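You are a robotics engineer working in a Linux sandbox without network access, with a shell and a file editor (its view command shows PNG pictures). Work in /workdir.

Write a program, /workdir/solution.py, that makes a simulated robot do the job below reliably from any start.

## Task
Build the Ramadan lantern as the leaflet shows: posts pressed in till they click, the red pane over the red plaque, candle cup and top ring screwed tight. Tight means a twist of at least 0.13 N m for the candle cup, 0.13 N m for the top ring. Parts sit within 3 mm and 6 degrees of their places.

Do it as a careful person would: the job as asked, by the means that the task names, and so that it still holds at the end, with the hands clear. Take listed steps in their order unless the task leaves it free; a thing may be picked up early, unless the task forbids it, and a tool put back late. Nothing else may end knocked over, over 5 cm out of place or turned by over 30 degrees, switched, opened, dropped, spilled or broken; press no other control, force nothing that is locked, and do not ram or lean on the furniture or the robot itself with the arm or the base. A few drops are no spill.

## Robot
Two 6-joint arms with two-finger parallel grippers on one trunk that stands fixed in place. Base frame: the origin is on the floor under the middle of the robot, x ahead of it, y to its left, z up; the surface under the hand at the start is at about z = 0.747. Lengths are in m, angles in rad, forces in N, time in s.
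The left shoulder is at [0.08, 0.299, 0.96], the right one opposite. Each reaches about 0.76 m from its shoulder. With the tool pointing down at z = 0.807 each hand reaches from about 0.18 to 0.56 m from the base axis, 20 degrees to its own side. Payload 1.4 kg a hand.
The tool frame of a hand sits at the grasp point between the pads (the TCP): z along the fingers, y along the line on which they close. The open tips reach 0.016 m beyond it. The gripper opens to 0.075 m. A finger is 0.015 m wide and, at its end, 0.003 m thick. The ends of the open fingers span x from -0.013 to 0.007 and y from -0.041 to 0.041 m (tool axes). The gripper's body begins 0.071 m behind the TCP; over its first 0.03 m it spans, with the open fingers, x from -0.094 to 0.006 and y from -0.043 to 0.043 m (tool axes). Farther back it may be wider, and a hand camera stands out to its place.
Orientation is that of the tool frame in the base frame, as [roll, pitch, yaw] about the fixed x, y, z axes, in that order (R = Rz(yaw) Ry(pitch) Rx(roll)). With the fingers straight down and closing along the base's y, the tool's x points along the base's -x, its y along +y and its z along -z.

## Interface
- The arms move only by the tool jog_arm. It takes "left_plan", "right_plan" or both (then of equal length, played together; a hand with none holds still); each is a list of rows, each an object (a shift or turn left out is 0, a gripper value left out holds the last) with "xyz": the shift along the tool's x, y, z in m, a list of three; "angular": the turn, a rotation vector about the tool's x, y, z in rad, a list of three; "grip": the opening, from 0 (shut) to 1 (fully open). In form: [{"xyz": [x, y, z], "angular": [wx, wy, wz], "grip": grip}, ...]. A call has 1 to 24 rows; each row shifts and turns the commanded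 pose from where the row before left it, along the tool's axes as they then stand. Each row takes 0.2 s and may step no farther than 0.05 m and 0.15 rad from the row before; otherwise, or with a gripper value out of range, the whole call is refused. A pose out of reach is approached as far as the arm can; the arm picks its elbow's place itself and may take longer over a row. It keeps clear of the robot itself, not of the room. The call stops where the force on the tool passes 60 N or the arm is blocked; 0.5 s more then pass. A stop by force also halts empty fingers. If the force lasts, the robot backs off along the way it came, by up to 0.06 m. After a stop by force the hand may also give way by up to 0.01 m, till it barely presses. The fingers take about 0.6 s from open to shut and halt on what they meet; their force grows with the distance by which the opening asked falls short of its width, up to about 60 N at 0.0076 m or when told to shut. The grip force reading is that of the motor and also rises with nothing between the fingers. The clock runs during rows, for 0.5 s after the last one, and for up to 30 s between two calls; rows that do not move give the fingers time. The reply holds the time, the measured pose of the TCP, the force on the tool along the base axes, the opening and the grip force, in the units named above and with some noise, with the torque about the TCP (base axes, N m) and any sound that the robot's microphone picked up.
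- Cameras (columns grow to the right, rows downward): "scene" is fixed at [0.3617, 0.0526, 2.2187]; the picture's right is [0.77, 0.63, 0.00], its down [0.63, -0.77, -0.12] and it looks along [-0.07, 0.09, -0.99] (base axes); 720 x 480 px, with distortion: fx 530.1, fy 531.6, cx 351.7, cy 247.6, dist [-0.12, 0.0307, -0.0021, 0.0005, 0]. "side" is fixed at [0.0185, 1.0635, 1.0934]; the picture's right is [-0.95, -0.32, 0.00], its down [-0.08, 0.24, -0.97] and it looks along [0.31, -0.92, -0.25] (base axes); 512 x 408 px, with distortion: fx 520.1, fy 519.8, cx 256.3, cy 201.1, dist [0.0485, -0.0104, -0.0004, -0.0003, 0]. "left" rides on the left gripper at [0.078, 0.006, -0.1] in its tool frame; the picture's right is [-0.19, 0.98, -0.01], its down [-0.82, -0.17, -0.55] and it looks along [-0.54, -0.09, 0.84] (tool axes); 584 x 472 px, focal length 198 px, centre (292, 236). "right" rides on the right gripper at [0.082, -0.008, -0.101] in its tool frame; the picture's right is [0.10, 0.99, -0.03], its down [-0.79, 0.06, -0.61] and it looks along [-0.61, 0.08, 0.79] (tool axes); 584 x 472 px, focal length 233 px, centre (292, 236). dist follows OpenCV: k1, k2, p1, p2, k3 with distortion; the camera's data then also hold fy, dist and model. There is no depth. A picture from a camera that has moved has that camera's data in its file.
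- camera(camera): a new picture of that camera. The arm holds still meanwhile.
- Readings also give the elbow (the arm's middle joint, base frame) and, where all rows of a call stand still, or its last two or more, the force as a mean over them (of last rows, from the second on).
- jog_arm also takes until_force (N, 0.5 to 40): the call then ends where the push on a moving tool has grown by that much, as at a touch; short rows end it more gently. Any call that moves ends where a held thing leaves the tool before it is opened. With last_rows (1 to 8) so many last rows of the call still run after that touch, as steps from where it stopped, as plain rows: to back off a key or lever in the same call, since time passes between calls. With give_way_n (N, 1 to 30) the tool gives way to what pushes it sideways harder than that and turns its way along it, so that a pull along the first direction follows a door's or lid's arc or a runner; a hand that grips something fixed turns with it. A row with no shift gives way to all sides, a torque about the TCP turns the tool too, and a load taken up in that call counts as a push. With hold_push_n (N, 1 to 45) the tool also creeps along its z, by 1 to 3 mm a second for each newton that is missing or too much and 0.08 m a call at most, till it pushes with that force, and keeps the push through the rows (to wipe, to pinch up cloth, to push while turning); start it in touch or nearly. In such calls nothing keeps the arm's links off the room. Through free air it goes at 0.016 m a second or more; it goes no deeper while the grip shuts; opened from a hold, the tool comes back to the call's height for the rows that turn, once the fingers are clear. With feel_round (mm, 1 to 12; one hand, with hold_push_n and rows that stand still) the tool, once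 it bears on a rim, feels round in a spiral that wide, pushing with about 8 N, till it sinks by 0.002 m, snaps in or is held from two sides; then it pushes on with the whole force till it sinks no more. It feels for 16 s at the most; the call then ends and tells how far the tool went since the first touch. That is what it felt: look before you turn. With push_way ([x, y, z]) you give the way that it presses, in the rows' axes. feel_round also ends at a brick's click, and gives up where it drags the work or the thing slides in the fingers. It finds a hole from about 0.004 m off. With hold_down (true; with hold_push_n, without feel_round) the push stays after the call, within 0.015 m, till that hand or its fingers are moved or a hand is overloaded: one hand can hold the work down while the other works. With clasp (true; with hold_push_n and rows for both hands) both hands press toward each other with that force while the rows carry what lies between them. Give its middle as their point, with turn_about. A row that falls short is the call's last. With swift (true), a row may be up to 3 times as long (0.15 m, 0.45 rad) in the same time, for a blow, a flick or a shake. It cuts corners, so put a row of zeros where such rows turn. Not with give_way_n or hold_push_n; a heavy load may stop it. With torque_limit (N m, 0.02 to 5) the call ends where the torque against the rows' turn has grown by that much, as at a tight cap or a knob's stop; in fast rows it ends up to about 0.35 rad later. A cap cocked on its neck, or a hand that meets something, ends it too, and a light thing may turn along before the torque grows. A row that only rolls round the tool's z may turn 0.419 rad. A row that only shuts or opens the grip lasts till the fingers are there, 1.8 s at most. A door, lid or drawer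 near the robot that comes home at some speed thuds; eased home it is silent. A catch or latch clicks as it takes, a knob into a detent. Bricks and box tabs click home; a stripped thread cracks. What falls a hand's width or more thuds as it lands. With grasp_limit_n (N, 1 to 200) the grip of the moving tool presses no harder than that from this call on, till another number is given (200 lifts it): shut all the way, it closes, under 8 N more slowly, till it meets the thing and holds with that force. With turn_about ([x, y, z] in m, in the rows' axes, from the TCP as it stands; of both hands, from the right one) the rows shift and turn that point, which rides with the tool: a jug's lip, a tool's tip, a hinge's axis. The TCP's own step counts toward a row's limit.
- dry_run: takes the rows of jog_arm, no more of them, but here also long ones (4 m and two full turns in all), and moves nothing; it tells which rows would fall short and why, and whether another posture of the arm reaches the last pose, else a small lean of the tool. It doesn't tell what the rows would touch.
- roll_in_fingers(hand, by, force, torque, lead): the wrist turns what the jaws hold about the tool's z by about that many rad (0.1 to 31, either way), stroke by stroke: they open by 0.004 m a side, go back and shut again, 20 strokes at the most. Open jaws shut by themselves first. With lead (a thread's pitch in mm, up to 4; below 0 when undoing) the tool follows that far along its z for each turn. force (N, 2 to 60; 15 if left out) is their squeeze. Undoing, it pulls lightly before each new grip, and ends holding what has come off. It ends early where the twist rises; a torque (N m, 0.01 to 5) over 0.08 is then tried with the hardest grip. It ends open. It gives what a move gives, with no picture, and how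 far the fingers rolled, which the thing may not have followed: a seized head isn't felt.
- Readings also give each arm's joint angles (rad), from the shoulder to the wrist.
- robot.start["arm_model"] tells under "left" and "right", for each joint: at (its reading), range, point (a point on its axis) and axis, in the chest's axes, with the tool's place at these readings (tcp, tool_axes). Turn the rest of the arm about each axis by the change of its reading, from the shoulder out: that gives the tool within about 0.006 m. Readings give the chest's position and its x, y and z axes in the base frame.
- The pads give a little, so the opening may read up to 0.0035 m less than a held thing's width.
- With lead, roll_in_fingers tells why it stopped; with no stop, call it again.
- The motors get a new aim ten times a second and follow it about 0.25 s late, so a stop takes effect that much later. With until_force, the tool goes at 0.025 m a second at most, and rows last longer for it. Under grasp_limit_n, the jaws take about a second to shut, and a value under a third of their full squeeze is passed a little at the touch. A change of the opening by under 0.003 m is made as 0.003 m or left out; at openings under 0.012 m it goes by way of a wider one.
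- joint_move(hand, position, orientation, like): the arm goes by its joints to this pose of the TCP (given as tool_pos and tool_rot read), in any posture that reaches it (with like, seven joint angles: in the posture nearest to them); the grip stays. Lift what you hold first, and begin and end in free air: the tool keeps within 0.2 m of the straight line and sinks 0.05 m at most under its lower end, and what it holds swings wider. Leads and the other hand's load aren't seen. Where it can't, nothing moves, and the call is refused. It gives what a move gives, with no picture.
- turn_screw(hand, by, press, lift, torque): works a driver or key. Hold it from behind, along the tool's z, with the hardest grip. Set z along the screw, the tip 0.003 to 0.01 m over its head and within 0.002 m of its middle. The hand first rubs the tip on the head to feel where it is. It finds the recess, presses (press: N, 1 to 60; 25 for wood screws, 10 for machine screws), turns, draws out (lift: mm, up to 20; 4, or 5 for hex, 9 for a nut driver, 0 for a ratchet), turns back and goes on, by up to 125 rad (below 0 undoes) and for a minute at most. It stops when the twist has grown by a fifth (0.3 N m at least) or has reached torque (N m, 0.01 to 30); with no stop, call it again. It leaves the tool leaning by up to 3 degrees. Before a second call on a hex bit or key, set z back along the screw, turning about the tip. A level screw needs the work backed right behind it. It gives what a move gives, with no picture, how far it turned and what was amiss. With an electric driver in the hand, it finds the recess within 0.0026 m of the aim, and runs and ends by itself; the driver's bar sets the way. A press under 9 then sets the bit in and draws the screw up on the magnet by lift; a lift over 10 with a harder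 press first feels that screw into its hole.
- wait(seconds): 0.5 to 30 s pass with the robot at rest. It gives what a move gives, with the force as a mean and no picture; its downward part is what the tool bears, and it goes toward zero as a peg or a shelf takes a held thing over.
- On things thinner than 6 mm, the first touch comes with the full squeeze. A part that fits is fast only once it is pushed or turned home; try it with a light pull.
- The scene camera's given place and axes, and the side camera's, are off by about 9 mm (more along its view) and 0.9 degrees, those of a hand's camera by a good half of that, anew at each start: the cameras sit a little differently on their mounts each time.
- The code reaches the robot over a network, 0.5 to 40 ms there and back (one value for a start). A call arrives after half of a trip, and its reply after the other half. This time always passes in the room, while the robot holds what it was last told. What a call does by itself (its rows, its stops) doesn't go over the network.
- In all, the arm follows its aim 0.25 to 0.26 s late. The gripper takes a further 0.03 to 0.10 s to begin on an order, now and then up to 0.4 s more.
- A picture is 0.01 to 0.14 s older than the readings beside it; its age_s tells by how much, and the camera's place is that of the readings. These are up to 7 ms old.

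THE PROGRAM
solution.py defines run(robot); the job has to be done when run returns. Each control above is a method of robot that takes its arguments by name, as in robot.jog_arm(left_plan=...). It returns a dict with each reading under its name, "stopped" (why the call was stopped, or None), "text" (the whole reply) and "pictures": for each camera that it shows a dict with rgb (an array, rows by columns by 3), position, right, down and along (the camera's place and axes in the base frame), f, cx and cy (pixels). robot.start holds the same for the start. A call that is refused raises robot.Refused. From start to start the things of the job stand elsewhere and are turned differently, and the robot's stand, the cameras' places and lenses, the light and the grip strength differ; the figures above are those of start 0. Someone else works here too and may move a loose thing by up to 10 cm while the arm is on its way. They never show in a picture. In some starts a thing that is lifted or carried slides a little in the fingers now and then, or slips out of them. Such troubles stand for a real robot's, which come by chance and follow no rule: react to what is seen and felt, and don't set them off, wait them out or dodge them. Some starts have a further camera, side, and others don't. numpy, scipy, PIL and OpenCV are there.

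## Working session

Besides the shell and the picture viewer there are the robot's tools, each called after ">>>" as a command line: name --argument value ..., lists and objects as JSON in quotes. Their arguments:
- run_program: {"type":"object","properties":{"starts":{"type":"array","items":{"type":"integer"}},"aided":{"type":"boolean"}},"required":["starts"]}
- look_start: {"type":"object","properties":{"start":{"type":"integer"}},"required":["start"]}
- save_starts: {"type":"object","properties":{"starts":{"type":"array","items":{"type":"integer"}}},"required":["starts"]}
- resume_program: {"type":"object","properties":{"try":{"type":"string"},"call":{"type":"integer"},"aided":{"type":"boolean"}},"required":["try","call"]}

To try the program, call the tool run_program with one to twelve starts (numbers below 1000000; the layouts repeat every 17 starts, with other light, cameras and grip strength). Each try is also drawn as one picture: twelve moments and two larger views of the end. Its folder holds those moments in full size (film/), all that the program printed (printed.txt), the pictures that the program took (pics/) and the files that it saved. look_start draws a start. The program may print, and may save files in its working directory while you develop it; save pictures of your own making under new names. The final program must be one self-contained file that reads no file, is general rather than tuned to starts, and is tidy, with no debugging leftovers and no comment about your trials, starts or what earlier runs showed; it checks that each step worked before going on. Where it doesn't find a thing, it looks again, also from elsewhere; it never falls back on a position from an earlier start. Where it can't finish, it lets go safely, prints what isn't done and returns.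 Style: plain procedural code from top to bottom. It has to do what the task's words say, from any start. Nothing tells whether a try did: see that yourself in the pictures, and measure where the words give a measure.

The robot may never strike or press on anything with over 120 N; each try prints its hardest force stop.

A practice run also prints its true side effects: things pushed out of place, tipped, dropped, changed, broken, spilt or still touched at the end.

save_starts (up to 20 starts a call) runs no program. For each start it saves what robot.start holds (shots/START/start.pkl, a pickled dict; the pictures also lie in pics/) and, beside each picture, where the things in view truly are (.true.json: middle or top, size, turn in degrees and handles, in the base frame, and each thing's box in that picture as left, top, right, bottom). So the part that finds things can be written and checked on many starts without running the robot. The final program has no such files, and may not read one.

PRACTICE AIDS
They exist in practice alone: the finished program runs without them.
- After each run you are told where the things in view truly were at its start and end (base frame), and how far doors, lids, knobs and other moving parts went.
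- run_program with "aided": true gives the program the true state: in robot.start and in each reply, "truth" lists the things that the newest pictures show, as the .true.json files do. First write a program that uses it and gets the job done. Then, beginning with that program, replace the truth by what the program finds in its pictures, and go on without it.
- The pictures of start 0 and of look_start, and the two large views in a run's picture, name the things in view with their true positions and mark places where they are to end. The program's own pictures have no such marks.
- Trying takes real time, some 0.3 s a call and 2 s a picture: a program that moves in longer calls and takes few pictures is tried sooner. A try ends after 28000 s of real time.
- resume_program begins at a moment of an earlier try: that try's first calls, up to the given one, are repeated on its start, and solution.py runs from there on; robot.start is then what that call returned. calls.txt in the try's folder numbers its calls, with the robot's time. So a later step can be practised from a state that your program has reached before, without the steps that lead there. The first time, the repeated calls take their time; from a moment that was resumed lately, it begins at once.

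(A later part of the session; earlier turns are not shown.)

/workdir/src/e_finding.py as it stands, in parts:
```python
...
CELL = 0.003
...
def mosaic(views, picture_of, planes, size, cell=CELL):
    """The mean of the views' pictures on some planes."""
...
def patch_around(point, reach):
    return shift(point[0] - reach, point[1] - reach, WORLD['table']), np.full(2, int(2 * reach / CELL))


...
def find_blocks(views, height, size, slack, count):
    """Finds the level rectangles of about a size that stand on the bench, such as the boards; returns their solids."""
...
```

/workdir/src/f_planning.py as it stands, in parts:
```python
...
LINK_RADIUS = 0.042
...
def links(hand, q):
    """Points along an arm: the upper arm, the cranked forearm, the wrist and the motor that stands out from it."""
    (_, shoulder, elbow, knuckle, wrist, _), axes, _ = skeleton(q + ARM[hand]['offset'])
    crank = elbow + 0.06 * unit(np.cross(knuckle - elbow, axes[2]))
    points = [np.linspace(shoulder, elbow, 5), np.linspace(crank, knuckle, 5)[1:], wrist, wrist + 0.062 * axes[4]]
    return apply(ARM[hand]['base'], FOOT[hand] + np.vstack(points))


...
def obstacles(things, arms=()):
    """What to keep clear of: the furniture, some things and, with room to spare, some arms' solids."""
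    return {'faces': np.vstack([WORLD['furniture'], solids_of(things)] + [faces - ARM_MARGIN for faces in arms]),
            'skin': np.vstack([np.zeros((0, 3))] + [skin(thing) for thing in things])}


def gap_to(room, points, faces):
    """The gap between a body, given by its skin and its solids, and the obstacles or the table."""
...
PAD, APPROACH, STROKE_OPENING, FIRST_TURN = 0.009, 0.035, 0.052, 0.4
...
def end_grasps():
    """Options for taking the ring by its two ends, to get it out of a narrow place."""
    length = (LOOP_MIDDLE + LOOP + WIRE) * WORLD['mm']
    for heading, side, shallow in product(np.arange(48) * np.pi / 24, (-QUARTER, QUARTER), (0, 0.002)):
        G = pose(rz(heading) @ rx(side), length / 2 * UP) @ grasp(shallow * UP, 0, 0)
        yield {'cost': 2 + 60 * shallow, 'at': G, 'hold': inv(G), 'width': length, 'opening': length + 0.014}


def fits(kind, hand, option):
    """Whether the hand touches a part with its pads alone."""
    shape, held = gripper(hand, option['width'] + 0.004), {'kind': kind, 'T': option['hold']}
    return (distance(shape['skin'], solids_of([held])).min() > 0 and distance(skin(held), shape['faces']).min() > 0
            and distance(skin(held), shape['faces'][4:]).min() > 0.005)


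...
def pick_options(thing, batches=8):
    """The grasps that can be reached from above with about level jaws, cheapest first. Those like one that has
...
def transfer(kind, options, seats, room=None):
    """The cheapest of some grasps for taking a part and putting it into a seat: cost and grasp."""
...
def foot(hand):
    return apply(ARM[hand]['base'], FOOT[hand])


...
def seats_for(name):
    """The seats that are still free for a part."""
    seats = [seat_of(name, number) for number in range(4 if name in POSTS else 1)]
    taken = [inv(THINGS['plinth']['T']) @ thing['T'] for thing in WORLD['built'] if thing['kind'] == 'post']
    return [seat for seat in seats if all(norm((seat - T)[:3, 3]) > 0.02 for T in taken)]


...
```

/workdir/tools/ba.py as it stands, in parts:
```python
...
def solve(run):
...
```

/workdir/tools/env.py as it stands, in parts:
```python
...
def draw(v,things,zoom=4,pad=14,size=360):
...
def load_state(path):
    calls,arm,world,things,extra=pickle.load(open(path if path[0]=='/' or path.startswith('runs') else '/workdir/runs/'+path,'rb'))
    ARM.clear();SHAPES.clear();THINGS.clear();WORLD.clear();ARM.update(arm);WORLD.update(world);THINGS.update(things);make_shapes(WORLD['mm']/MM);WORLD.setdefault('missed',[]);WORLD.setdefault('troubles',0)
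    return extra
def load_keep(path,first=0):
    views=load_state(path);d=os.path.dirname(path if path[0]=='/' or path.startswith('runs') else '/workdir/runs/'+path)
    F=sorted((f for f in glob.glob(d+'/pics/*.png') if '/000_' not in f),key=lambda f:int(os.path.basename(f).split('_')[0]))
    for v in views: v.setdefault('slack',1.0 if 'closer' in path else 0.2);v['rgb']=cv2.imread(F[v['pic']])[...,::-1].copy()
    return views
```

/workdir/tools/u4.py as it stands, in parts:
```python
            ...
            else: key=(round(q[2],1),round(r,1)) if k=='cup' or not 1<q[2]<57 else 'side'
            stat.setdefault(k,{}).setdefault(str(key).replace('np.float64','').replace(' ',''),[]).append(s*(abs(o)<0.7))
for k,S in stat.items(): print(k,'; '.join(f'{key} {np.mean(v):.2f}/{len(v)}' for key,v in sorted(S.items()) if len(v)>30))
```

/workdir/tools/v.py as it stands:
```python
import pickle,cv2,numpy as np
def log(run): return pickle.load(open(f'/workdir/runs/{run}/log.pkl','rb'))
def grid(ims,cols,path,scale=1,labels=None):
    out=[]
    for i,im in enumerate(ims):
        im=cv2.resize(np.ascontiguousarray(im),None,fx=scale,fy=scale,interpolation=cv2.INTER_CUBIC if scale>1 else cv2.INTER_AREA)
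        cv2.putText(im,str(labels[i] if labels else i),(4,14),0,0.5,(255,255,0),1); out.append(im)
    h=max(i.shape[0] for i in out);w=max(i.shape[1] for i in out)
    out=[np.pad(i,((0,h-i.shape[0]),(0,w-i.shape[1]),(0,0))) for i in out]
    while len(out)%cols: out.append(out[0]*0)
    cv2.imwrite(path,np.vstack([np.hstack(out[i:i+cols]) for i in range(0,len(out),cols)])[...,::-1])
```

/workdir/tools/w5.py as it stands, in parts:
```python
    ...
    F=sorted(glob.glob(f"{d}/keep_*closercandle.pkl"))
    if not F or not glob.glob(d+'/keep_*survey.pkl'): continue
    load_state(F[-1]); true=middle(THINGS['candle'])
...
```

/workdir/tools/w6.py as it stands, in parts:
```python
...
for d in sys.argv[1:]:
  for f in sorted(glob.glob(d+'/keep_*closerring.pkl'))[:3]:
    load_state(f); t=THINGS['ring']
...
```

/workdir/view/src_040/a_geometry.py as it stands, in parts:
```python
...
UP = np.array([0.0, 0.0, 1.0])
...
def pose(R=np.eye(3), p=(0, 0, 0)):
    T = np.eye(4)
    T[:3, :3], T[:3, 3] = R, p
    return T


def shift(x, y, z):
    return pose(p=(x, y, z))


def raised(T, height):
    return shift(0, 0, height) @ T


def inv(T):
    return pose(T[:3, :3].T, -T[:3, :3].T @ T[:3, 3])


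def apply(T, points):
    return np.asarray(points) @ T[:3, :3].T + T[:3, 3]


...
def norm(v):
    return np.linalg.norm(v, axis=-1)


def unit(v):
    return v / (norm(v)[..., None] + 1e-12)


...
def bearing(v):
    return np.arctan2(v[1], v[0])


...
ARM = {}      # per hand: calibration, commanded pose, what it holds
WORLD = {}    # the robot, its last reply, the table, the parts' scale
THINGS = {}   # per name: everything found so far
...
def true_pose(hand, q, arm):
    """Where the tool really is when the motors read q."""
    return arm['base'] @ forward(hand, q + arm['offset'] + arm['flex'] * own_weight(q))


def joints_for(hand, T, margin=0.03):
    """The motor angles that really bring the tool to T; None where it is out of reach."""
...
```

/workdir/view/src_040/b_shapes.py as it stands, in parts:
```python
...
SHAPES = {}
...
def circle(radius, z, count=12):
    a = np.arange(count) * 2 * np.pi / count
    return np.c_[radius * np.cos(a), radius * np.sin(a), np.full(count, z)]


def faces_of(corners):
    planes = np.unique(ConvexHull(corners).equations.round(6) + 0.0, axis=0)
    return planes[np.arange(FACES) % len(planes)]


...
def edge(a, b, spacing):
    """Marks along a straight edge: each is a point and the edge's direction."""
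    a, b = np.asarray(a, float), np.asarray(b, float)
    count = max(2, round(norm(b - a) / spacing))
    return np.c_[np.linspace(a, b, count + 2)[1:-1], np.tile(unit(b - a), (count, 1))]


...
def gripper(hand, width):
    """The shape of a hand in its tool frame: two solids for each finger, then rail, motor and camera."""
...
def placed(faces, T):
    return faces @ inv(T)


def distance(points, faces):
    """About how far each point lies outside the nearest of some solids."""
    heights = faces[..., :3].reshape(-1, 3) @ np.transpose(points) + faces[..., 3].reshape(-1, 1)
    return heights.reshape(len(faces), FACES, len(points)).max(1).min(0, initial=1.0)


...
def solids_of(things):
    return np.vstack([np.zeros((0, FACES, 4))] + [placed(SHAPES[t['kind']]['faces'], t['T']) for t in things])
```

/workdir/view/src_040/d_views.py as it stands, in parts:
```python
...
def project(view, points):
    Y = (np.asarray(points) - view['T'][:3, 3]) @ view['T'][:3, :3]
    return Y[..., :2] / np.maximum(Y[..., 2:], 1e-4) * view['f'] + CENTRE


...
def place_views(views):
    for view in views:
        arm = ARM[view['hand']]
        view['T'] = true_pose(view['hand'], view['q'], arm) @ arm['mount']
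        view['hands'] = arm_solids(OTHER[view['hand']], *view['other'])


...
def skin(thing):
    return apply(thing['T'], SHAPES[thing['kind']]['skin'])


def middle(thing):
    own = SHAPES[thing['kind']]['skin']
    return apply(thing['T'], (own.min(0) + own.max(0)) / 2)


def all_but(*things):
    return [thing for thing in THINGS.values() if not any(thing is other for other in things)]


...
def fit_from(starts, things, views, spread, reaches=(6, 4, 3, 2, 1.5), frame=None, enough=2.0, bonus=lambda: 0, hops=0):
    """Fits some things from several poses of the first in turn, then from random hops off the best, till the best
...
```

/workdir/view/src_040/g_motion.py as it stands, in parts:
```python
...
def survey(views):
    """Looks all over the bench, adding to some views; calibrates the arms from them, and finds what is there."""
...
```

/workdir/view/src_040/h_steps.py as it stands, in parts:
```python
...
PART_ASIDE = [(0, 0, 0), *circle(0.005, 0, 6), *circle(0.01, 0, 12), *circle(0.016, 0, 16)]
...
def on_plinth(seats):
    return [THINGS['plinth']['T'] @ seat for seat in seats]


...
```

```bash
cd /workdir && cat > tools/w7.py <<'E'
exec(open('/workdir/tools/env.py').read())
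f=glob.glob(sys.argv[1])[0]
views=load_keep(f); t=THINGS['ring']; room=obstacles(all_but(t)); hand='left'
print(t['T'].round(3), WORLD['table'], foot(hand)); print(np.unique(WORLD['furniture'][-1].round(3),axis=0), distance(skin(t),WORLD['furniture'][-1:]).min())
for o in end_grasps():
    T=t['T']@o['at']
    if T[2,2]>-0.3 or o['cost']==2: continue
    qs=[joints_for(hand,raised(T,h)) for h in (0,APPROACH)]
    out=[]
    for q in qs:
        if q is None: out.append(None); continue
        Tq, shape = true_pose(hand, q, ARM[hand]), gripper(hand, o['opening']); faces = placed(shape['faces'], Tq)
        out.append((np.array([gap_to(room, apply(Tq, shape['fingers']), faces[[0, 2]]), gap_to(room, apply(Tq, shape['body']), np.delete(faces, [0, 2], 0)), distance(links(hand, q)[4:], room['faces']).min() - LINK_RADIUS])*1000).round())
    coming = {'hold': inv(raised(T, 0.015)) @ t['T'], 'width': o['opening'] - 0.006}
    if qs[0] is not None: print(T[:3,2],round(T[2,1],2),*out,fits('ring',hand,o),fits('ring',hand,coming))
ims=[]
from scipy.spatial import HalfspaceIntersection
from scipy.optimize import linprog
from itertools import combinations
for v in views:
    im=v['rgb'].copy()
    for F in WORLD['furniture'][4:]:
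        F=np.unique(F,axis=0); C=[np.linalg.solve(F[list(c),:3],-F[list(c),3]) for c in combinations(range(len(F)),3) if abs(np.linalg.det(F[list(c),:3]))>0.5]
        for a,b in combinations(C,2):
            if (np.abs(F[:,:3]@unit(b-a))>0.99).any():
                P=np.linspace(a,b,60); P=P[(P-v['T'][:3,3])@v['T'][:3,2]>0.02]
                for p in project(v,P): cv2.circle(im,tuple(np.clip(p,-999,999).astype(int)),1,(255,0,0),-1)
    ims.append(im[::-1,::-1])
grid(ims,3,'view/a.png')
E
python3 tools/w7.py 'runs/040_start110/keep_0933*' | sed 's/np.float64//g;s/array//'
```

```text
[[-0.31 -0.17  0.94  0.11]
 [ 0.78  0.52  0.35  0.77]
 [-0.54  0.84 -0.03  0.77]
 [ 0.    0.    0.    1.  ]] 0.7606005364982316 [0.06 0.3  0.96]
[[-0.73 -0.68 -0.01  0.42]
 [-0.68  0.73  0.   -0.72]
 [-0.   -0.01  1.   -0.84]
 [ 0.    0.01 -1.    0.73]
 [ 0.68 -0.73 -0.    0.5 ]
 [ 0.73  0.68  0.01 -0.68]] -0.0016620464659808931
[-0.06  0.07 -1.  ] 0.03 [-36. -36.  46.] [-20.  -4.  80.] True True
[-0.1   0.19 -0.98] 0.03 [-30. -30.  46.] [-17.   1.  71.] True True
[-0.14  0.31 -0.94] 0.03 [-26. -26.  43.] [-14.   6.  62.] True True
[-0.18  0.42 -0.89] 0.03 [-21. -21.  36.] [-12.   8.  53.] True True
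[-0.22  0.52 -0.82] 0.03 [-15. -15.  25.] [-8.  9. 43.] True True
[-0.25  0.62 -0.74] 0.03 [-8. -8. 22.] [-5. 13. 35.] True True
[-0.28  0.71 -0.65] 0.03 [-4. -5. 31.] [-1. 13. 26.] True True
[-0.31  0.78 -0.54] 0.03 [ -5. -17.  29.] [-1. 11. 13.] True True
[-0.33  0.84 -0.43] 0.03 [ -5. -33.   6.] [ -0. -12.  31.] True True
[-0.34  0.89 -0.31] 0.03 [ -6. -55.  26.] [ -0. -20.  12.] True True
```

View /workdir/view/a.png

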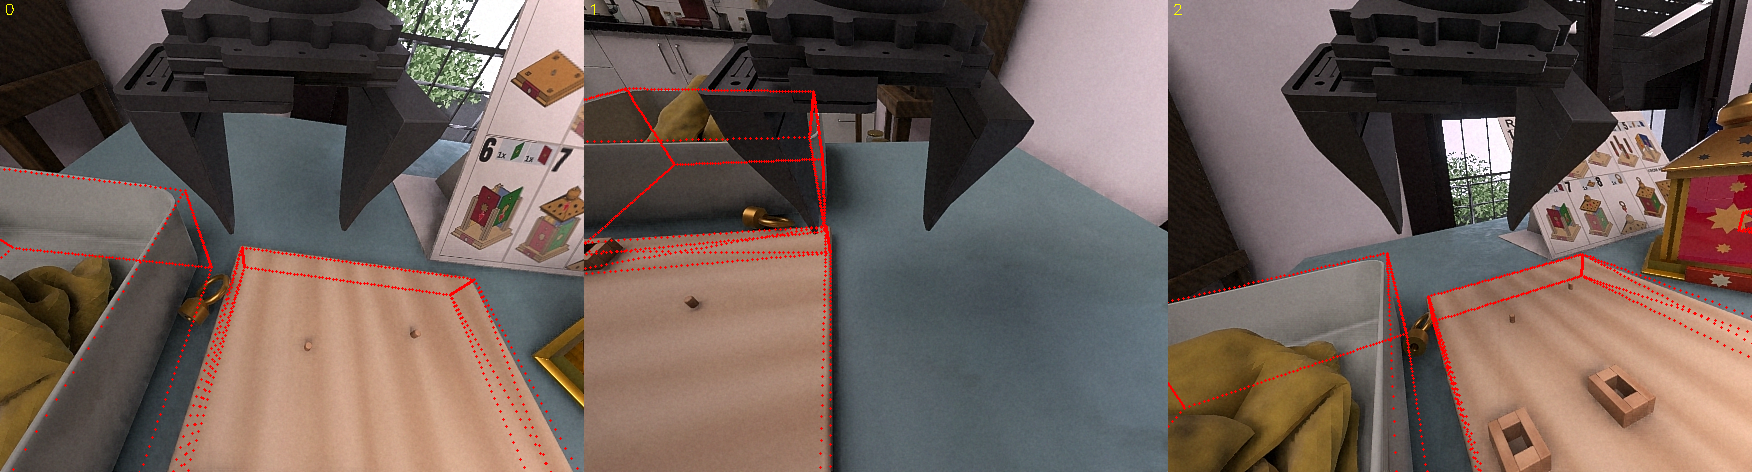

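```bash
cd /workdir && python3 - <<'E' | sort -n
exec(open('/workdir/tools/env.py').read())
seen=set()
for f in sorted(glob.glob('runs/0[2-4]*/state_survey.pkl'))[::-1]:
    s=int(f.split('start')[1].split('/')[0])
    if s in seen: continue
    try: load_state(f)
    except Exception: continue
    if 'ring' not in THINGS or len(WORLD['furniture'])<7: continue
    seen.add(s); t=THINGS['ring']
    d={n:distance(skin(x),WORLD['furniture'][-1:]).min()*1000 for n,x in THINGS.items() if n!='leaflet'}
    n=min(d,key=d.get)
    if d[n]<60: print(s%17,s,n,round(d[n]),'ring',round(d['ring']),(middle(t)*1000).round(),t['T'][:3,2],round(t['T'][2,0],2))
E
python3 - <<'E'
import json,glob
for s in (8,25,42):
    for f in glob.glob(f'/workdir/shots/{s}/pics/*scene*.true.json'):
        d=json.load(open(f)); d=d if isinstance(d,list) else d.get('things',d)
        print(s,[(t['name'],t.get('centre')) for t in d if 'ring' in t['name'] or not any(k in t['name'] for k in ('pane','post','lantern','cup'))])
E
```

```text
0 102 ring 15 ring 15 [374. 602. 757.] [ 0.36 -0.92  0.16] 0.06
0 34 ring 11 ring 11 [391. 585. 753.] [ 0.29 -0.95  0.13] -0.14
0 51 ring 15 ring 15 [382. 595. 754.] [ 0.31 -0.94  0.15] 0.04
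0 68 ring 13 ring 13 [380. 597. 755.] [ 0.37 -0.92  0.15] 0.09
2 104 post 2 34 ring 114 [510. 301. 755.] [-0.53 -0.81 -0.26] 0.13
2 19 post 3 34 ring 115 [510. 313. 754.] [-0.53 -0.82 -0.22] -0.08
2 53 post 2 36 ring 102 [528. 327. 748.] [ 0.53  0.32 -0.78] 0.27
2 70 post 2 37 ring 104 [532. 309. 746.] [ 0.62  0.31 -0.72] 0.18
3 105 post 4 42 ring 113 [196. 573. 755.] [ 0.96 -0.12 -0.27] -0.01
3 37 post 4 46 ring 113 [201. 570. 754.] [ 0.96 -0.14 -0.26] 0.02
3 54 post 4 42 ring 113 [198. 572. 754.] [ 0.96 -0.14 -0.26] 0.01
3 71 post 4 42 ring 107 [203. 570. 757.] [ 0.96 -0.14 -0.26] 0.01
3 88 post 4 46 ring 109 [197. 572. 756.] [ 0.96 -0.13 -0.26] 0.0
4 106 post 4 42 ring 117 [205. 618. 763.] [-0.92 -0.29 -0.25] 0.04
4 21 post 3 47 ring 119 [208. 617. 761.] [-0.93 -0.28 -0.25] -0.03
4 55 post 4 45 ring 120 [207. 618. 763.] [-0.93 -0.28 -0.25] 0.02
4 72 post 3 43 ring 117 [208. 618. 760.] [-0.93 -0.28 -0.25] 0.04
5 107 post 4 35 ring 155 [400. 255. 759.] [-0.22 -0.94 -0.26] -0.04
5 22 post 4 37 ring 156 [398. 242. 761.] [-0.25 -0.95 -0.15] -0.29
5 39 post 4 34 ring 154 [399. 235. 761.] [-0.26 -0.93 -0.27] 0.07
5 56 post 4 37 ring 156 [396. 224. 757.] [-0.29 -0.92 -0.26] -0.03
6 108 post 3 36 ring 122 [144. 636. 768.] [-0.96  0.02 -0.27] -0.07
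6 40 post 4 39 ring 125 [149. 636. 768.] [-0.97  0.03 -0.26] -0.07
6 57 post 4 53 ring 130 [138. 638. 763.] [-0.96  0.   -0.28] -0.05
7 109 ring 48 ring 48 [543. 447. 757.] [-0.88  0.4  -0.24] -0.02
7 41 ring 45 ring 45 [540. 456. 755.] [-0.88  0.4  -0.26] -0.19
7 58 ring 44 ring 44 [539. 458. 760.] [-0.88  0.38 -0.27] -0.15
8 110 ring -3 ring -3 [128. 780. 769.] [0.96 0.29 0.01] -0.54
8 25 ring 7 ring 7 [130. 774. 765.] [ 0.84  0.48 -0.24] -0.32
8 42 ring 8 ring 8 [129. 777. 767.] [ 0.65  0.7  -0.29] -0.45
8 59 ring 7 ring 7 [147. 774. 765.] [0.89 0.46 0.  ] -0.58
10 61 post 3 52 ring 142 [486. 366. 765.] [-0.36  0.9  -0.25] -0.01
11 62 post 3 54 ring 61 [516. 341. 767.] [ 0.91 -0.33 -0.26] 0.01
11 79 post 2 54 ring 61 [514. 357. 761.] [ 0.92 -0.29 -0.26] -0.0
12 46 post 3 56 ring 110 [546. 352. 770.] [-0.14  0.96 -0.25] 0.01
12 63 post 2 54 ring 111 [548. 347. 770.] [-0.14  0.96 -0.24] 0.03
13 64 post 4 49 ring 158 [457. 333. 752.] [ 0.94  0.22 -0.26] 0.04
14 65 ring 21 ring 21 [496. 448. 751.] [ 0.27 -0.95  0.16] 0.08
15 100 candle -12 ring 159 [306. 294. 766.] [-0.74  0.62 -0.25] -0.04
15 49 post 4 58 ring 157 [306. 309. 765.] [-0.78  0.57 -0.26] 0.01
16 101 post 4 46 ring 124 [510. 399. 754.] [ 0.42 -0.87 -0.25] 0.0
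16 67 post 4 49 ring 128 [518. 382. 750.] [ 0.52 -0.82 -0.22] -0.4
8 [('top ring', [0.129, 0.779, 0.771]), ('small yellow t-shirt', [-0.035, 0.83, 0.795]), ('washing tub', [-0.022, 0.828, 0.799])]
25 [('top ring', [0.124, 0.785, 0.767])]
42 [('top ring', [0.127, 0.783, 0.769])]
```

```bash
cd /workdir && cat > tools/w8.py <<'E'
exec(open('/workdir/tools/env.py').read())
from itertools import combinations
ims=[]
for pat,n in (('runs/040_start110/keep_0933*',0),('runs/040_start110/keep_0933*',2),('runs/040_start110/keep_0957*',1),('runs/040_start110/keep_0957*',2),('runs/040_start100/keep_0301*',1),('runs/040_start100/keep_0289*',0)):
    v=load_keep(glob.glob(pat)[0])[n]
    F=np.unique(WORLD['furniture'][-1],axis=0); S=F[np.abs(F[:,2])<0.5]
    im=cv2.resize(v['rgb'],None,fx=2,fy=2,interpolation=cv2.INTER_CUBIC)
    for inset,z,col in ((0,0.085,(255,0,0)),(0,0,(255,0,0)),(0.01,0,(0,255,0)),(0.02,0,(0,0,255))):
        C=[np.linalg.solve(np.array([a[:3],b[:3],UP]),[-a[3]-inset,-b[3]-inset,WORLD['table']+z]) for a,b in combinations(S,2) if abs(a[:3]@b[:3])<0.5]
        E=[(a,b) for a,b in combinations(C,2) if (np.abs(S[:,:3]@unit(b-a))>0.99).any()]+[(a,a-0.085*UP) for a in C if z]
        for a,b in E:
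            P=np.linspace(a,b,50); P=P[(P-v['T'][:3,3])@v['T'][:3,2]>0.02]
            for p in project(v,P): cv2.circle(im,tuple(np.clip(2*p+0.5,-999,1999).astype(int)),1,col,-1)
    c=(2*project(v,middle(THINGS['ring' if '110' in pat else 'candle']))).astype(int); a=np.clip(c-250,0,[668,444])
    ims.append(im[a[1]:a[1]+500,a[0]:a[0]+500][::-1,::-1])
grid(ims,3,'view/a.png')
E
python3 tools/w8.py
```

```text
(no output)
```

View /workdir/view/a.png

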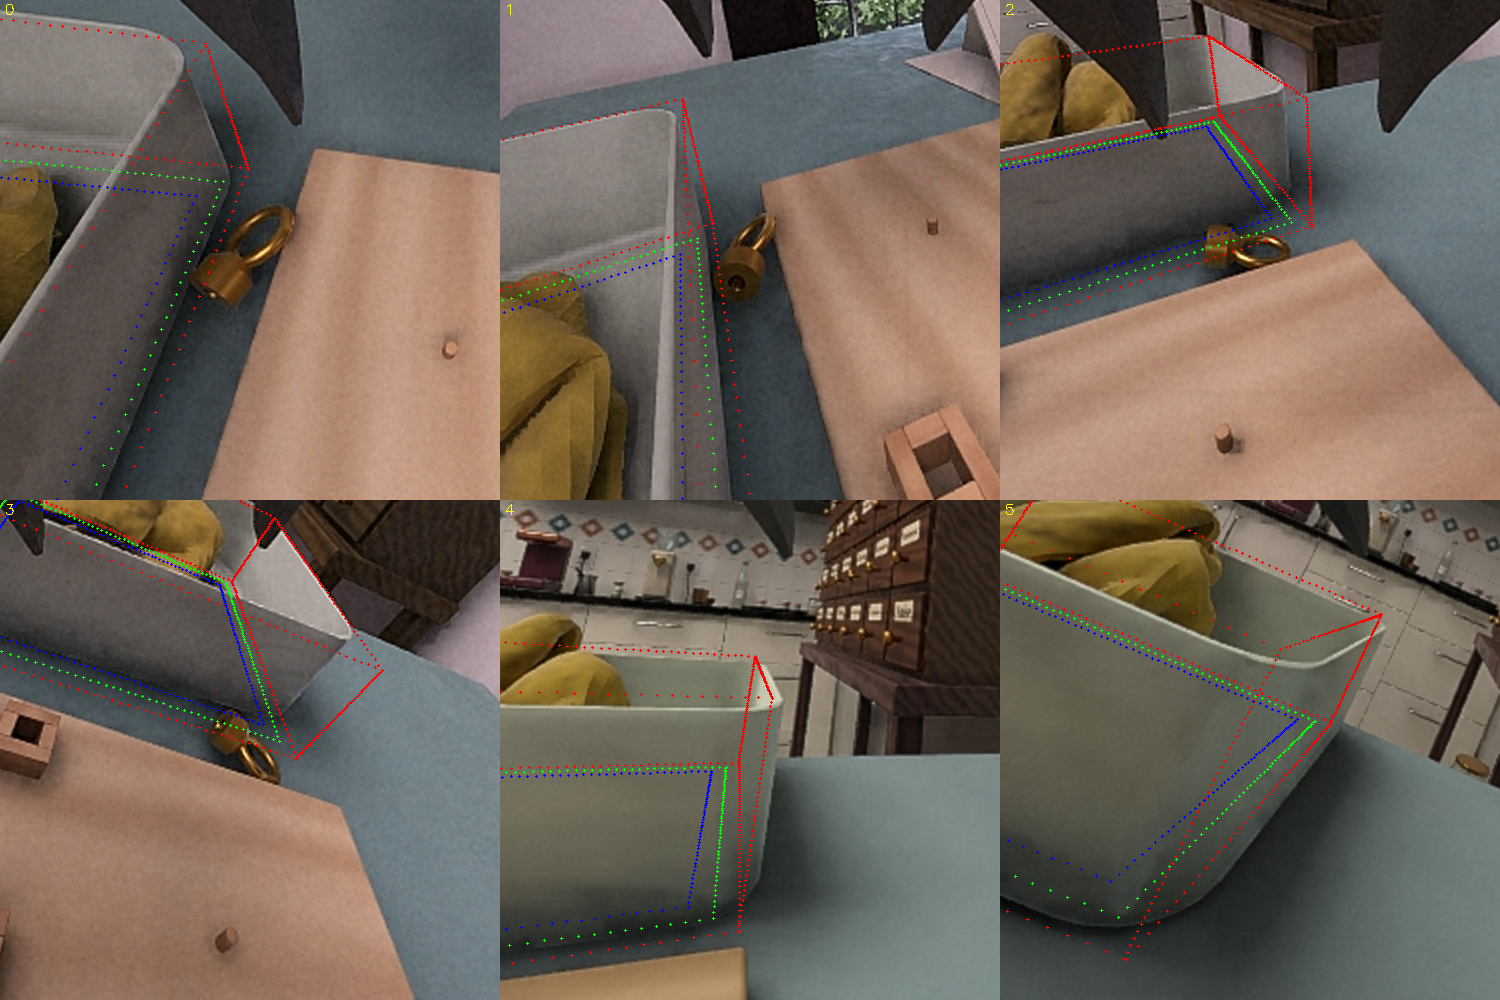

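```bash
cd /workdir && cat > tools/w9.py <<'E'
exec(open('/workdir/tools/env.py').read())
S=[]
def note(*a,level=1):
    if a[0]=='block': S.append(a[1])
ims=[]
for d in sys.argv[1:]:
    views=load_keep(glob.glob(d+'/keep_*survey.pkl')[0]);load_state(d+'/state_survey.pkl');place_views(views)
    print(d,round(WORLD['mm']*1000,3))
    for h in (0.073,0.077,0.081,0.085,0.089,0.093):
        t=time.time();B=find_blocks(views,h,(0.22,0.286),0.016,1)
        if B: b=B[0]; print('  ',h,round(S[-1],3),(b.mean(0)[:2]*1000).round(),round(norm(b[1]-b[0])*1000),round(norm(b[2]-b[1])*1000),round(np.degrees(bearing(b[1]-b[0])),1),round(distance(skin(THINGS['ring']),faces_of(b)[None]).min()*1000),round(time.time()-t,1))
        if h in (0.077,0.085,0.093) and B:
            P=patch_around(b.mean(0),0.21); pl=raised(P[0],h); im=mosaic(views,lambda v:v['rgb'],[pl],P[1]*3,CELL/3)[0].astype(np.uint8).copy()
            cv2.polylines(im,[(apply(inv(pl),b[4:])[:,1::-1]*1000).round().astype(np.int32)],True,(255,0,0),1); ims.append(im)
grid(ims,3,'view/a.png')
E
python3 tools/w9.py runs/040_start110 runs/036_start59 runs/040_start100; python3 - <<'E'
import json,glob
for s in range(0,20):
    for f in glob.glob(f'/workdir/shots/{s}/pics/*scene*.true.json'):
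        d=json.load(open(f)); d=d if isinstance(d,list) else d.get('things',d)
        print(s,[t.get('size') for t in d if 'tub' in t['name']],end=' ')
E
```

```text
runs/040_start110 1.033
   0.073 0.691 [-23. 835.] 228 270 -47.0 9 2.9
   0.077 0.697 [-21. 829.] 228 264 -47.0 3 3.1
   0.081 0.682 [-18. 824.] 222 261 -47.0 0 2.8
   0.085 0.661 [-16. 819.] 219 258 -47.0 -3 3.4
   0.089 0.636 [-15. 813.] 213 258 -47.0 -6 3.0
   0.093 0.563 [-11. 810.] 210 258 -47.0 -9 3.4
runs/036_start59 1.031
   0.073 0.681 [ -9. 842.] 237 276 -48.7 19 2.8
   0.077 0.705 [ -7. 838.] 234 273 -48.7 16 3.1
   0.081 0.701 [ -6. 834.] 225 270 -48.7 16 2.9
   0.085 0.713 [ -3. 826.] 228 264 -48.7 7 2.3
   0.089 0.715 [  0. 821.] 222 261 -48.7 4 3.2
   0.093 0.7 [  2. 816.] 219 258 -48.7 1 2.2
runs/040_start100 1.007
   0.073 0.818 [480. 566.] 222 273 -98.0 162 3.3
   0.077 0.855 [477. 565.] 225 273 -98.0 159 3.6
   0.081 0.854 [474. 563.] 219 270 -99.5 163 2.6
   0.085 0.806 [470. 562.] 216 267 -98.0 159 2.3
   0.089 0.739 [467. 558.] 213 264 -99.5 160 2.4
   0.093 0.682 [462. 556.] 207 261 -99.5 160 3.2
0 [] 1 [] 2 [] 3 [] 4 [[0.272, 0.208, 0.079]] 5 [] 6 [] 7 [] 8 [[0.269, 0.225, 0.082]] 9 [[0.276, 0.233, 0.091]] 10 [] 11 [[0.291, 0.21, 0.083]] 12 [] 13 [] 14 [] 15 [] 16 [] 17 [] 19 [[0.268, 0.217, 0.085]] 
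```

View /workdir/view/a.png

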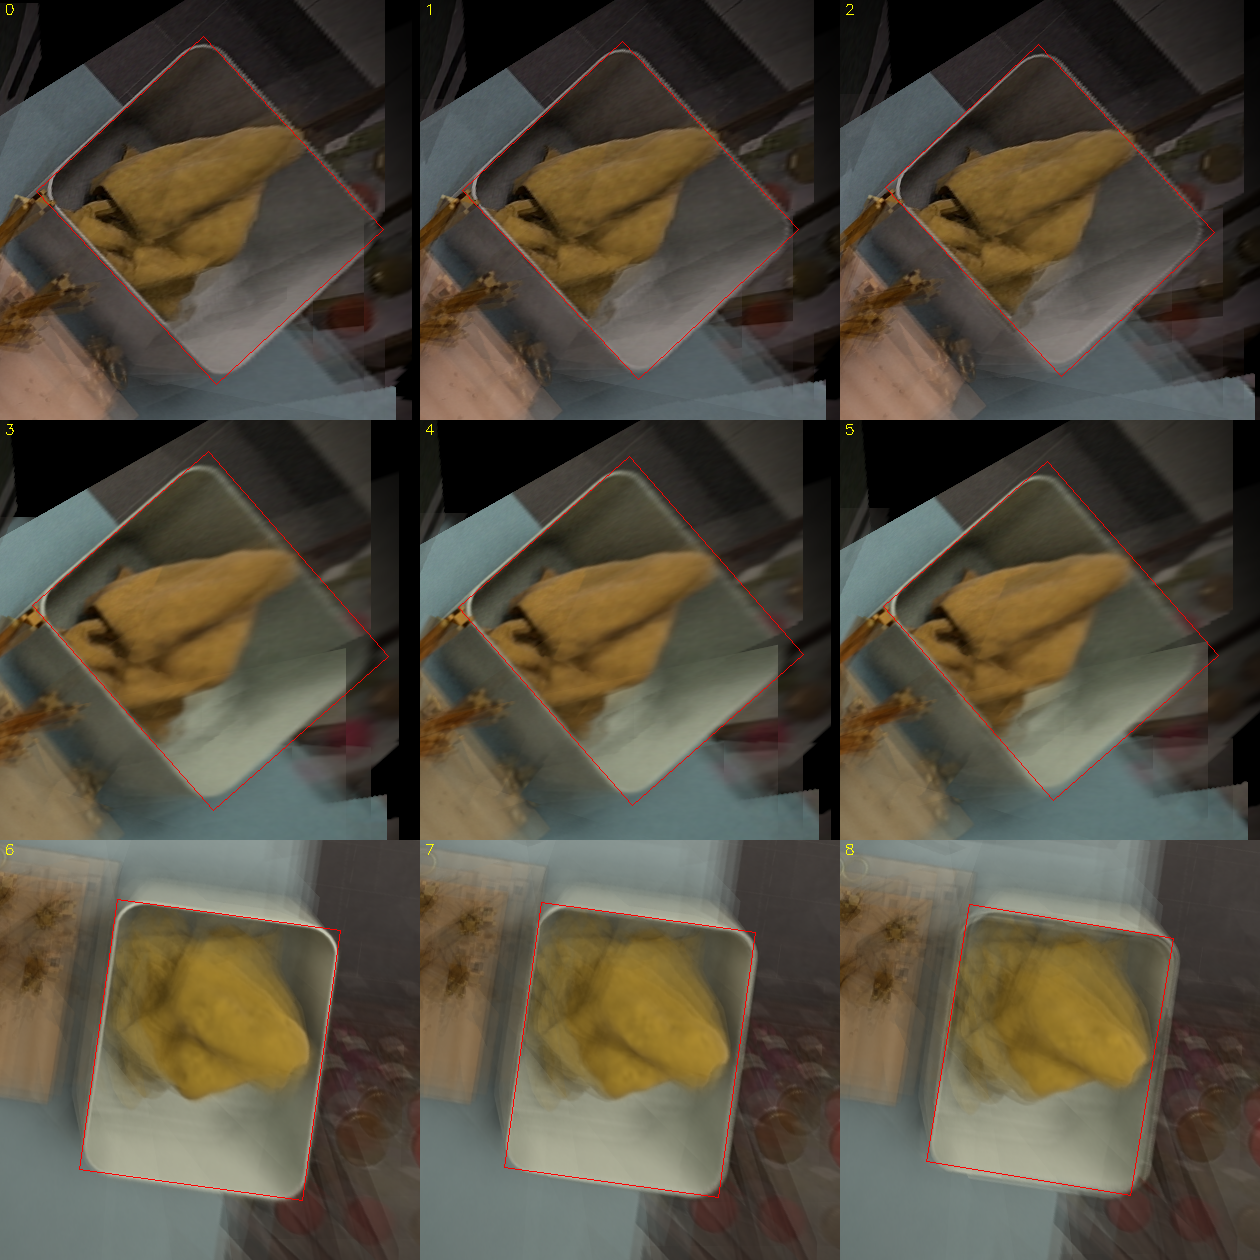

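```bash
cd /workdir && cat > tools/w10.py <<'E'
exec(open('/workdir/tools/env.py').read())
from itertools import combinations
def tub_of(F):
    F=np.unique(F,axis=0); S=F[np.abs(F[:,2])<0.5]
    C=np.array([np.linalg.solve(np.array([a[:3],b[:3],UP]),[-a[3],-b[3],WORLD['table']+0.085]) for a,b in combinations(S,2) if abs(a[:3]@b[:3])<0.5])
    C=C[np.argsort([bearing(c-C.mean(0)) for c in C])]
    return C
def add_tub(C):
    c=C.mean(0); C=C-c
    ends=np.array([p for a,b in zip(C,np.roll(C,-1,0)) for p in (a+0.012*unit(b-a), b-0.012*unit(b-a))])
    solid=np.vstack([ends,0.93*ends-0.1*UP])
    SHAPES['tub']={'faces':faces_of(solid)[None],'skin':solid,'edges':np.vstack([edge(a,b,0.008)[1:-1] for a,b in ends.reshape(-1,2,3)])}
    return {'name':'tub','kind':'tub','T':shift(*c)}
ims=[]
for pat in sys.argv[1:]:
  for f in sorted(glob.glob('runs/'+pat+'*closerring.pkl'))[:3]:
    views=load_keep(f); t=THINGS['ring']; tub=add_tub(tub_of(WORLD['furniture'][-1])); WORLD['furniture']=WORLD['furniture'][:-1]
    if distance(skin(t),solids_of([tub])).min()>0.06: continue
    T0=tub['T']; t0=time.time()
    s=fit_from([shift(*a)@T0 for a in PART_ASIDE[:19]],[tub],views,(6,6,5,0.5,0.5,1.5),(6,4,3,2),pose(p=middle(t)))
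    WORLD['furniture']=np.vstack([WORLD['furniture'],solids_of([tub])])
    WORLD['missed']=[]; seats=on_plinth(seats_for('ring')); O=pick_options(t)
    cost,o=transfer('ring',O,seats,obstacles(all_but(t)))
    ends=[x['cost'] for x in O if x['width']>0.04]; nuts=[x['cost'] for x in O if x['width']<0.04]
    print(f[5:-15],round(s,2),(apply(tub['T']@inv(T0),middle(t))-middle(t))*1000,'gap',round(1000*distance(skin(t),solids_of([tub])).min()),'cost',round(cost,2),o and (round(o['width'],3),apply(o['at'],PAD*UP)*1000,(t['T']@o['at'])[:3,2],round((t['T']@o['at'])[2,1],2)),'ends',np.round(ends[:1],2),'nut',np.round(nuts[:1],2),flush=True)
    ims+=[draw(v,[tub],size=330) for v in views]
grid(ims,6,'view/a.png')
E
python3 tools/w10.py 040_start110/ 036_start59/ '0*_start42/' 036_start51/ 037_start65/ 037_start68/| sed 's/np.float64//g;s/array//g'
```

```text
040_start110/keep_0933 0.85 [ 2.    6.49 -1.84] gap 7 cost 5.34 ((0.023), ([-3.96,  2.75,  7.54]), ([-0.4 ,  0.24, -0.88]), (0.38)) ends [] nut [4.35]
040_start110/keep_0957 0.84 [-5.48  8.74  0.53] gap 9 cost 5.38 ((0.023), ([-2.58,  4.27,  6.58]), ([-0.38,  0.21, -0.9 ]), (0.33)) ends [] nut [4.06]
040_start110/keep_0977 0.76 [-10.37   4.71   2.11] gap -7 cost 20.55 ((0.023), ([-1.77,  2.53,  7.97]), ([-0.73,  0.33, -0.6 ]), (-0.49)) ends [] nut [18.84]
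036_start59/keep_0873 0.82 [-1.44  1.42 -1.16] gap 12 cost 5.21 ((0.023), ([-3.82,  2.63,  8.07]), ([-0.5 ,  0.14, -0.86]), (0.36)) ends [4.01] nut [4.24]
035_start42/keep_0838 0.81 [-6.29  0.77 -2.63] gap 12 cost 4.79 ((0.023), ([-3.58,  2.81,  8.26]), ([-0.53,  0.08, -0.84]), (0.32)) ends [8.32] nut [3.83]
036_start51/keep_0881 0.78 [-1.32 -6.99 -0.3 ] gap 13 cost 2.62 ((0.021), ([-0.06,  4.62,  7.43]), ([-0.08,  0.21, -0.97]), (-0.01)) ends [] nut [1.55]
037_start65/keep_0836 0.8 [-0.61  1.35  1.89] gap 26 cost 2.46 ((0.021), ([-0.  ,  1.98,  5.91]), ([-0.  ,  0.02, -1.  ]), (-0.0)) ends [] nut [1.28]
037_start68/keep_0803 0.82 [-6.14  1.47  0.65] gap 20 cost 2.83 ((0.021), ([-0.77,  2.6 ,  9.  ]), ([-0.12,  0.72, -0.69]), (-0.22)) ends [] nut [1.78]
```

View /workdir/view/a.png

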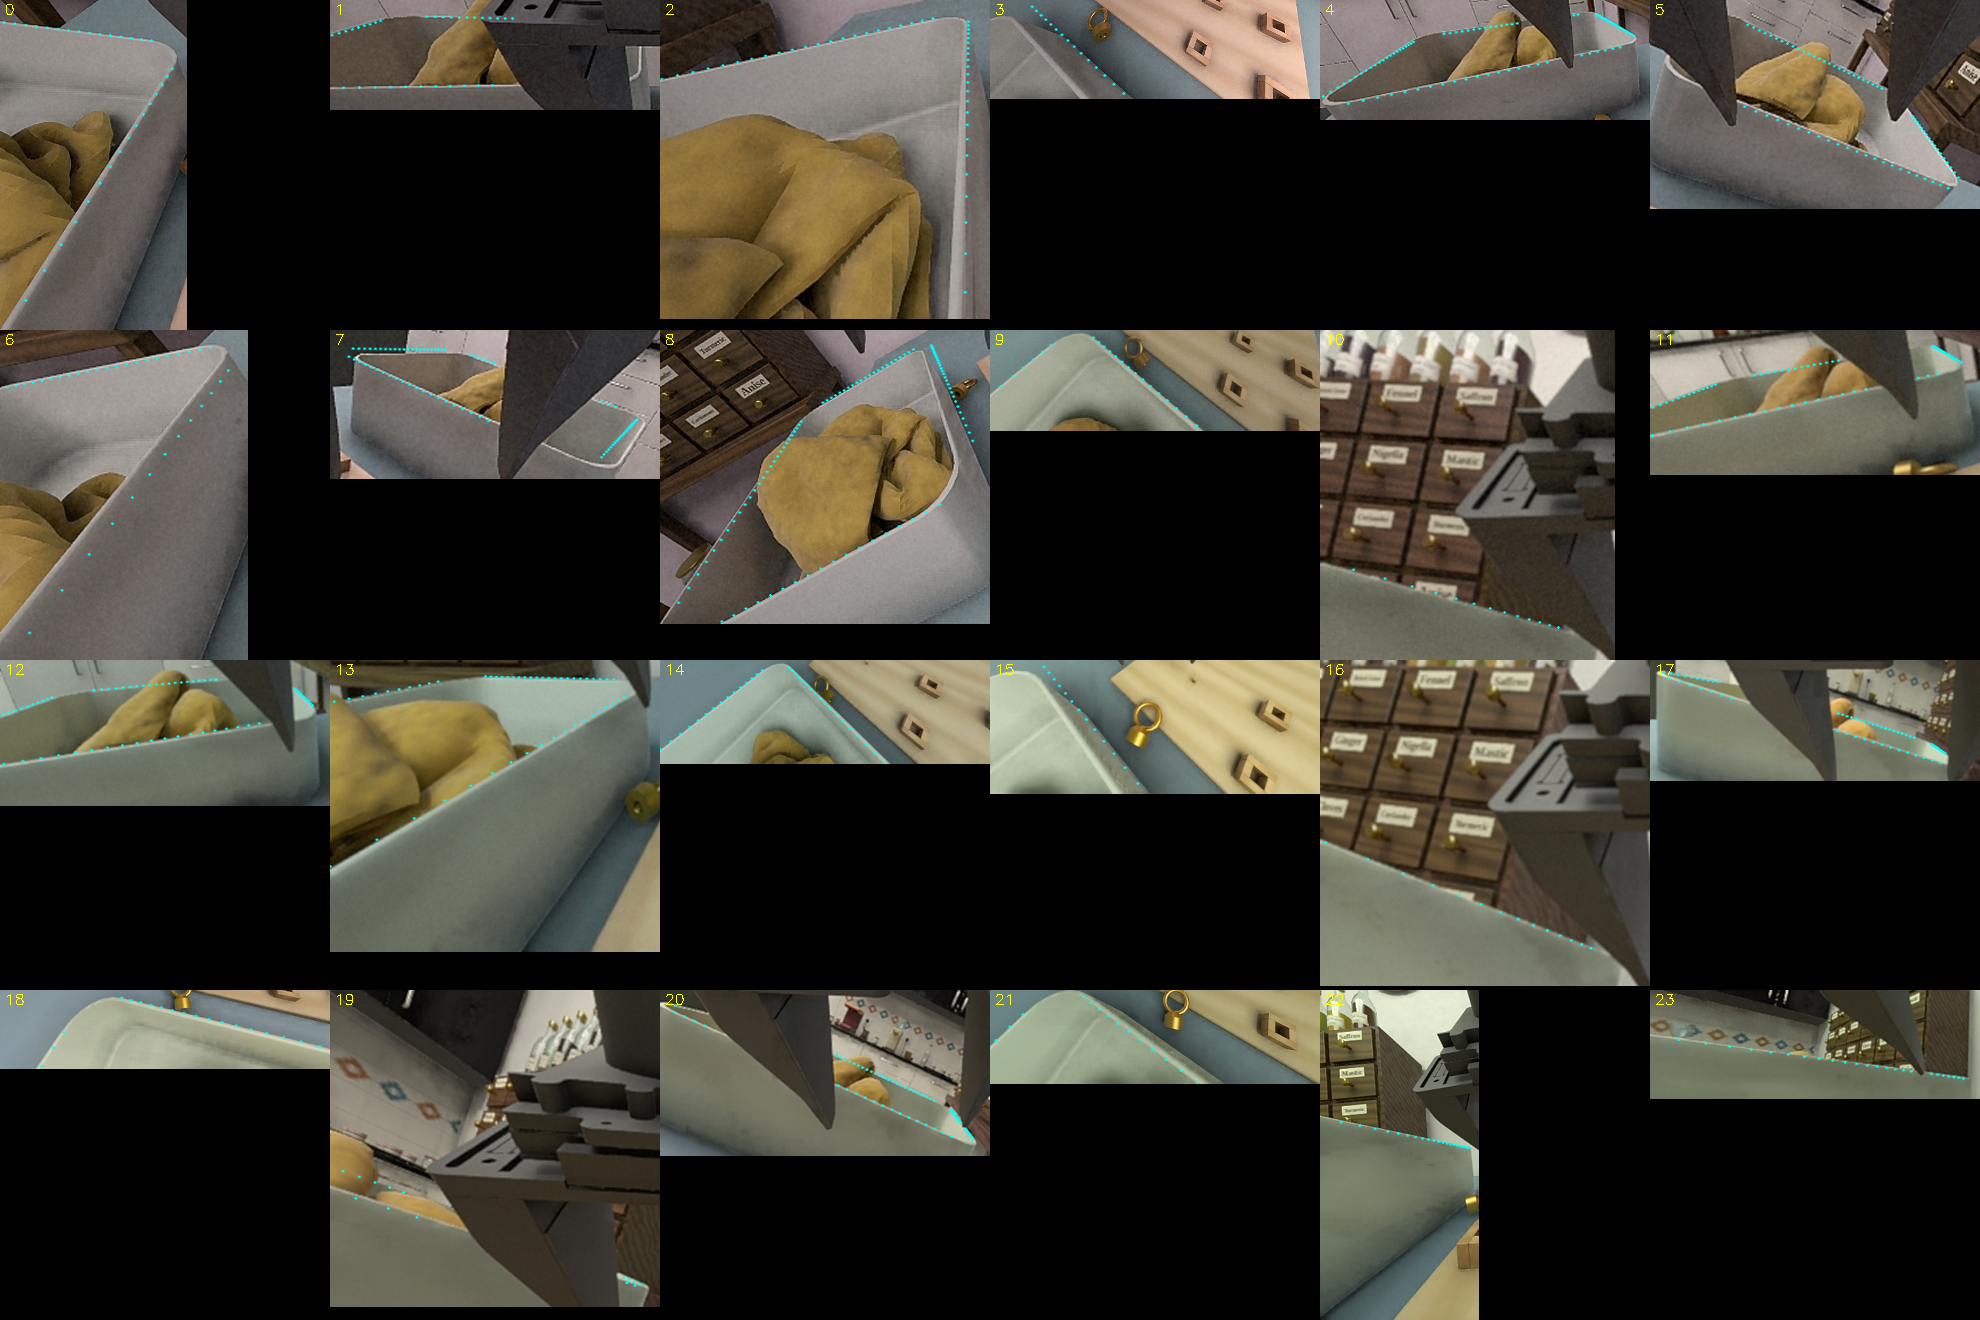

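```bash
cd /workdir && python3 - <<'E'
import glob,re,numpy as np
rows=[]
for f in sorted(glob.glob('runs/03[3-9]*/log.txt')+glob.glob('runs/04*/log.txt')):
    L=open(f).read().split('\n'); cur=None
    for i,l in enumerate(L):
        if ' closer ' in l: cur=l.split()[2]
        if ' option ' in l and cur=='ring':
            p=np.array(re.findall(r'\[(.*)\]',l)[0].split(),float); cost=float(l.split()[2]); tilt=float(l.split()[4])
            for j in range(i+1,min(i+12,len(L))):
                if 'Trouble' in L[j] or ' option ' in L[j]: break
                if ' gripped ' in L[j]:
                    w0=float(L[j].split()[2]); w=float(L[j].split()[-1]); F=re.findall(r'F \[(.*?)\]',L[j])[0].split()
                    nxt=[x for x in L[j+1:j+8] if 'Trouble' in x]
                    rows.append((round(np.hypot(*p[:2]),1),round(p[2],1),round(tilt),cost,round((w-w0)*1000),round(float(F[2])),f[5:-8],nxt[:1])); break
for r in sorted(rows): print(*r)
E
```

```text
0.0 23.0 25 0.298 -1 0 036_start53 []
1.7 7.0 60 3.323 -1 0 037_start69 []
1.8 7.1 60 3.275 -2 2 036_start55 []
1.9 5.5 104 4.345 -1 0 037_start69 []
1.9 5.5 104 4.345 -1 0 038_start79 []
1.9 5.5 104 4.345 -1 1 036_start52 []
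1.9 5.5 104 4.345 -1 1 040_start103 []
1.9 5.5 104 4.563 -1 1 036_start62 ['Trouble: no free way for the right arm.']
1.9 6.0 90 2.657 -1 1 036_start62 ['Trouble: no free way for the right arm.']
1.9 6.0 90 3.094 -1 2 036_start58 []
1.9 6.0 90 5.047 -2 2 036_start58 []
1.9 6.3 82 2.507 -1 1 036_start57 []
1.9 6.3 82 2.542 0 1 037_start67 []
1.9 6.3 82 2.551 -1 2 036_start61 []
1.9 6.3 82 2.839 -1 3 037_start69 ['Trouble: no good grip on the ring is found.']
1.9 6.3 82 3.348 -1 2 037_start70 []
1.9 6.3 82 4.097 -1 1 036_start52 []
1.9 6.5 75 2.067 -1 2 040_start103 []
1.9 6.5 75 2.275 -1 3 040_start108 []
1.9 6.5 75 2.302 -1 2 040_start111 []
1.9 6.5 75 2.305 3 1 039_start77 []
1.9 6.5 75 2.495 -1 3 036_start61 []
1.9 6.5 75 2.657 -4 0 037_start77 ['Trouble: the lantern is not where it was.']
1.9 6.5 75 2.688 -1 2 037_start69 []
1.9 6.5 75 2.791 -1 2 037_start69 []
1.9 6.5 75 2.808 0 2 040_start104 []
1.9 6.5 75 3.365 -1 2 036_start53 ['Trouble: no free way for the left arm.']
1.9 6.5 75 3.623 -1 1 037_start69 ['Trouble: no good grip on the ring is found.']
1.9 90.5 75 1.581 -1 0 035_start43 ['Trouble: the post 2 has slid in the jaws.']
2.0 5.9 92 4.915 -1 0 036_start53 []
2.0 6.0 90 2.547 -1 1 037_start70 []
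2.0 6.0 90 2.684 -1 1 036_start53 ['Trouble: no free way for the left arm.']
2.0 6.3 82 1.909 -1 1 040_start105 []
2.0 6.3 82 2.669 0 1 037_start88 []
2.0 6.3 82 3.055 0 3 037_start88 []
2.0 6.3 82 3.19 -1 2 036_start71 []
2.1 6.0 90 2.785 -1 1 036_start56 []
2.1 6.1 87 4.739 -1 2 035_start39 ['Trouble: the lantern is not where it was.']
2.1 6.1 88 3.365 -1 2 037_start64 []
2.1 6.3 82 2.162 0 1 035_start46 []
2.1 6.3 82 2.938 0 1 037_start63 []
2.2 8.5 41 3.188 -1 2 037_start65 []
2.8 6.0 89 2.99 -1 1 038_start79 []
2.9 9.6 39 3.412 -1 2 037_start68 []
3.0 7.7 60 3.397 -1 1 037_start72 []
3.6 2.6 134 7.429 -1 1 037_start77 ['Trouble: the ring has slipped out.']
3.8 9.2 51 2.628 -1 2 040_start100 []
4.1 3.3 124 5.396 -1 0 036_start56 []
4.5 7.8 68 5.132 -3 13 035_start42 []
4.5 8.1 65 3.685 -1 1 037_start66 []
4.5 8.9 57 4.405 -2 0 040_start107 []
4.7 6.6 82 2.568 -1 0 040_start101 []
4.7 7.3 74 11.994 -8 9 040_start110 ["Trouble: the ring isn't in the jaws."]
4.8 5.5 96 18.548 -23 3 040_start110 ["Trouble: the ring isn't in the jaws."]
4.9 7.9 69 2.671 -1 2 036_start51 []
12.5 31.4 82 5.794 1 5 036_start59 []
```

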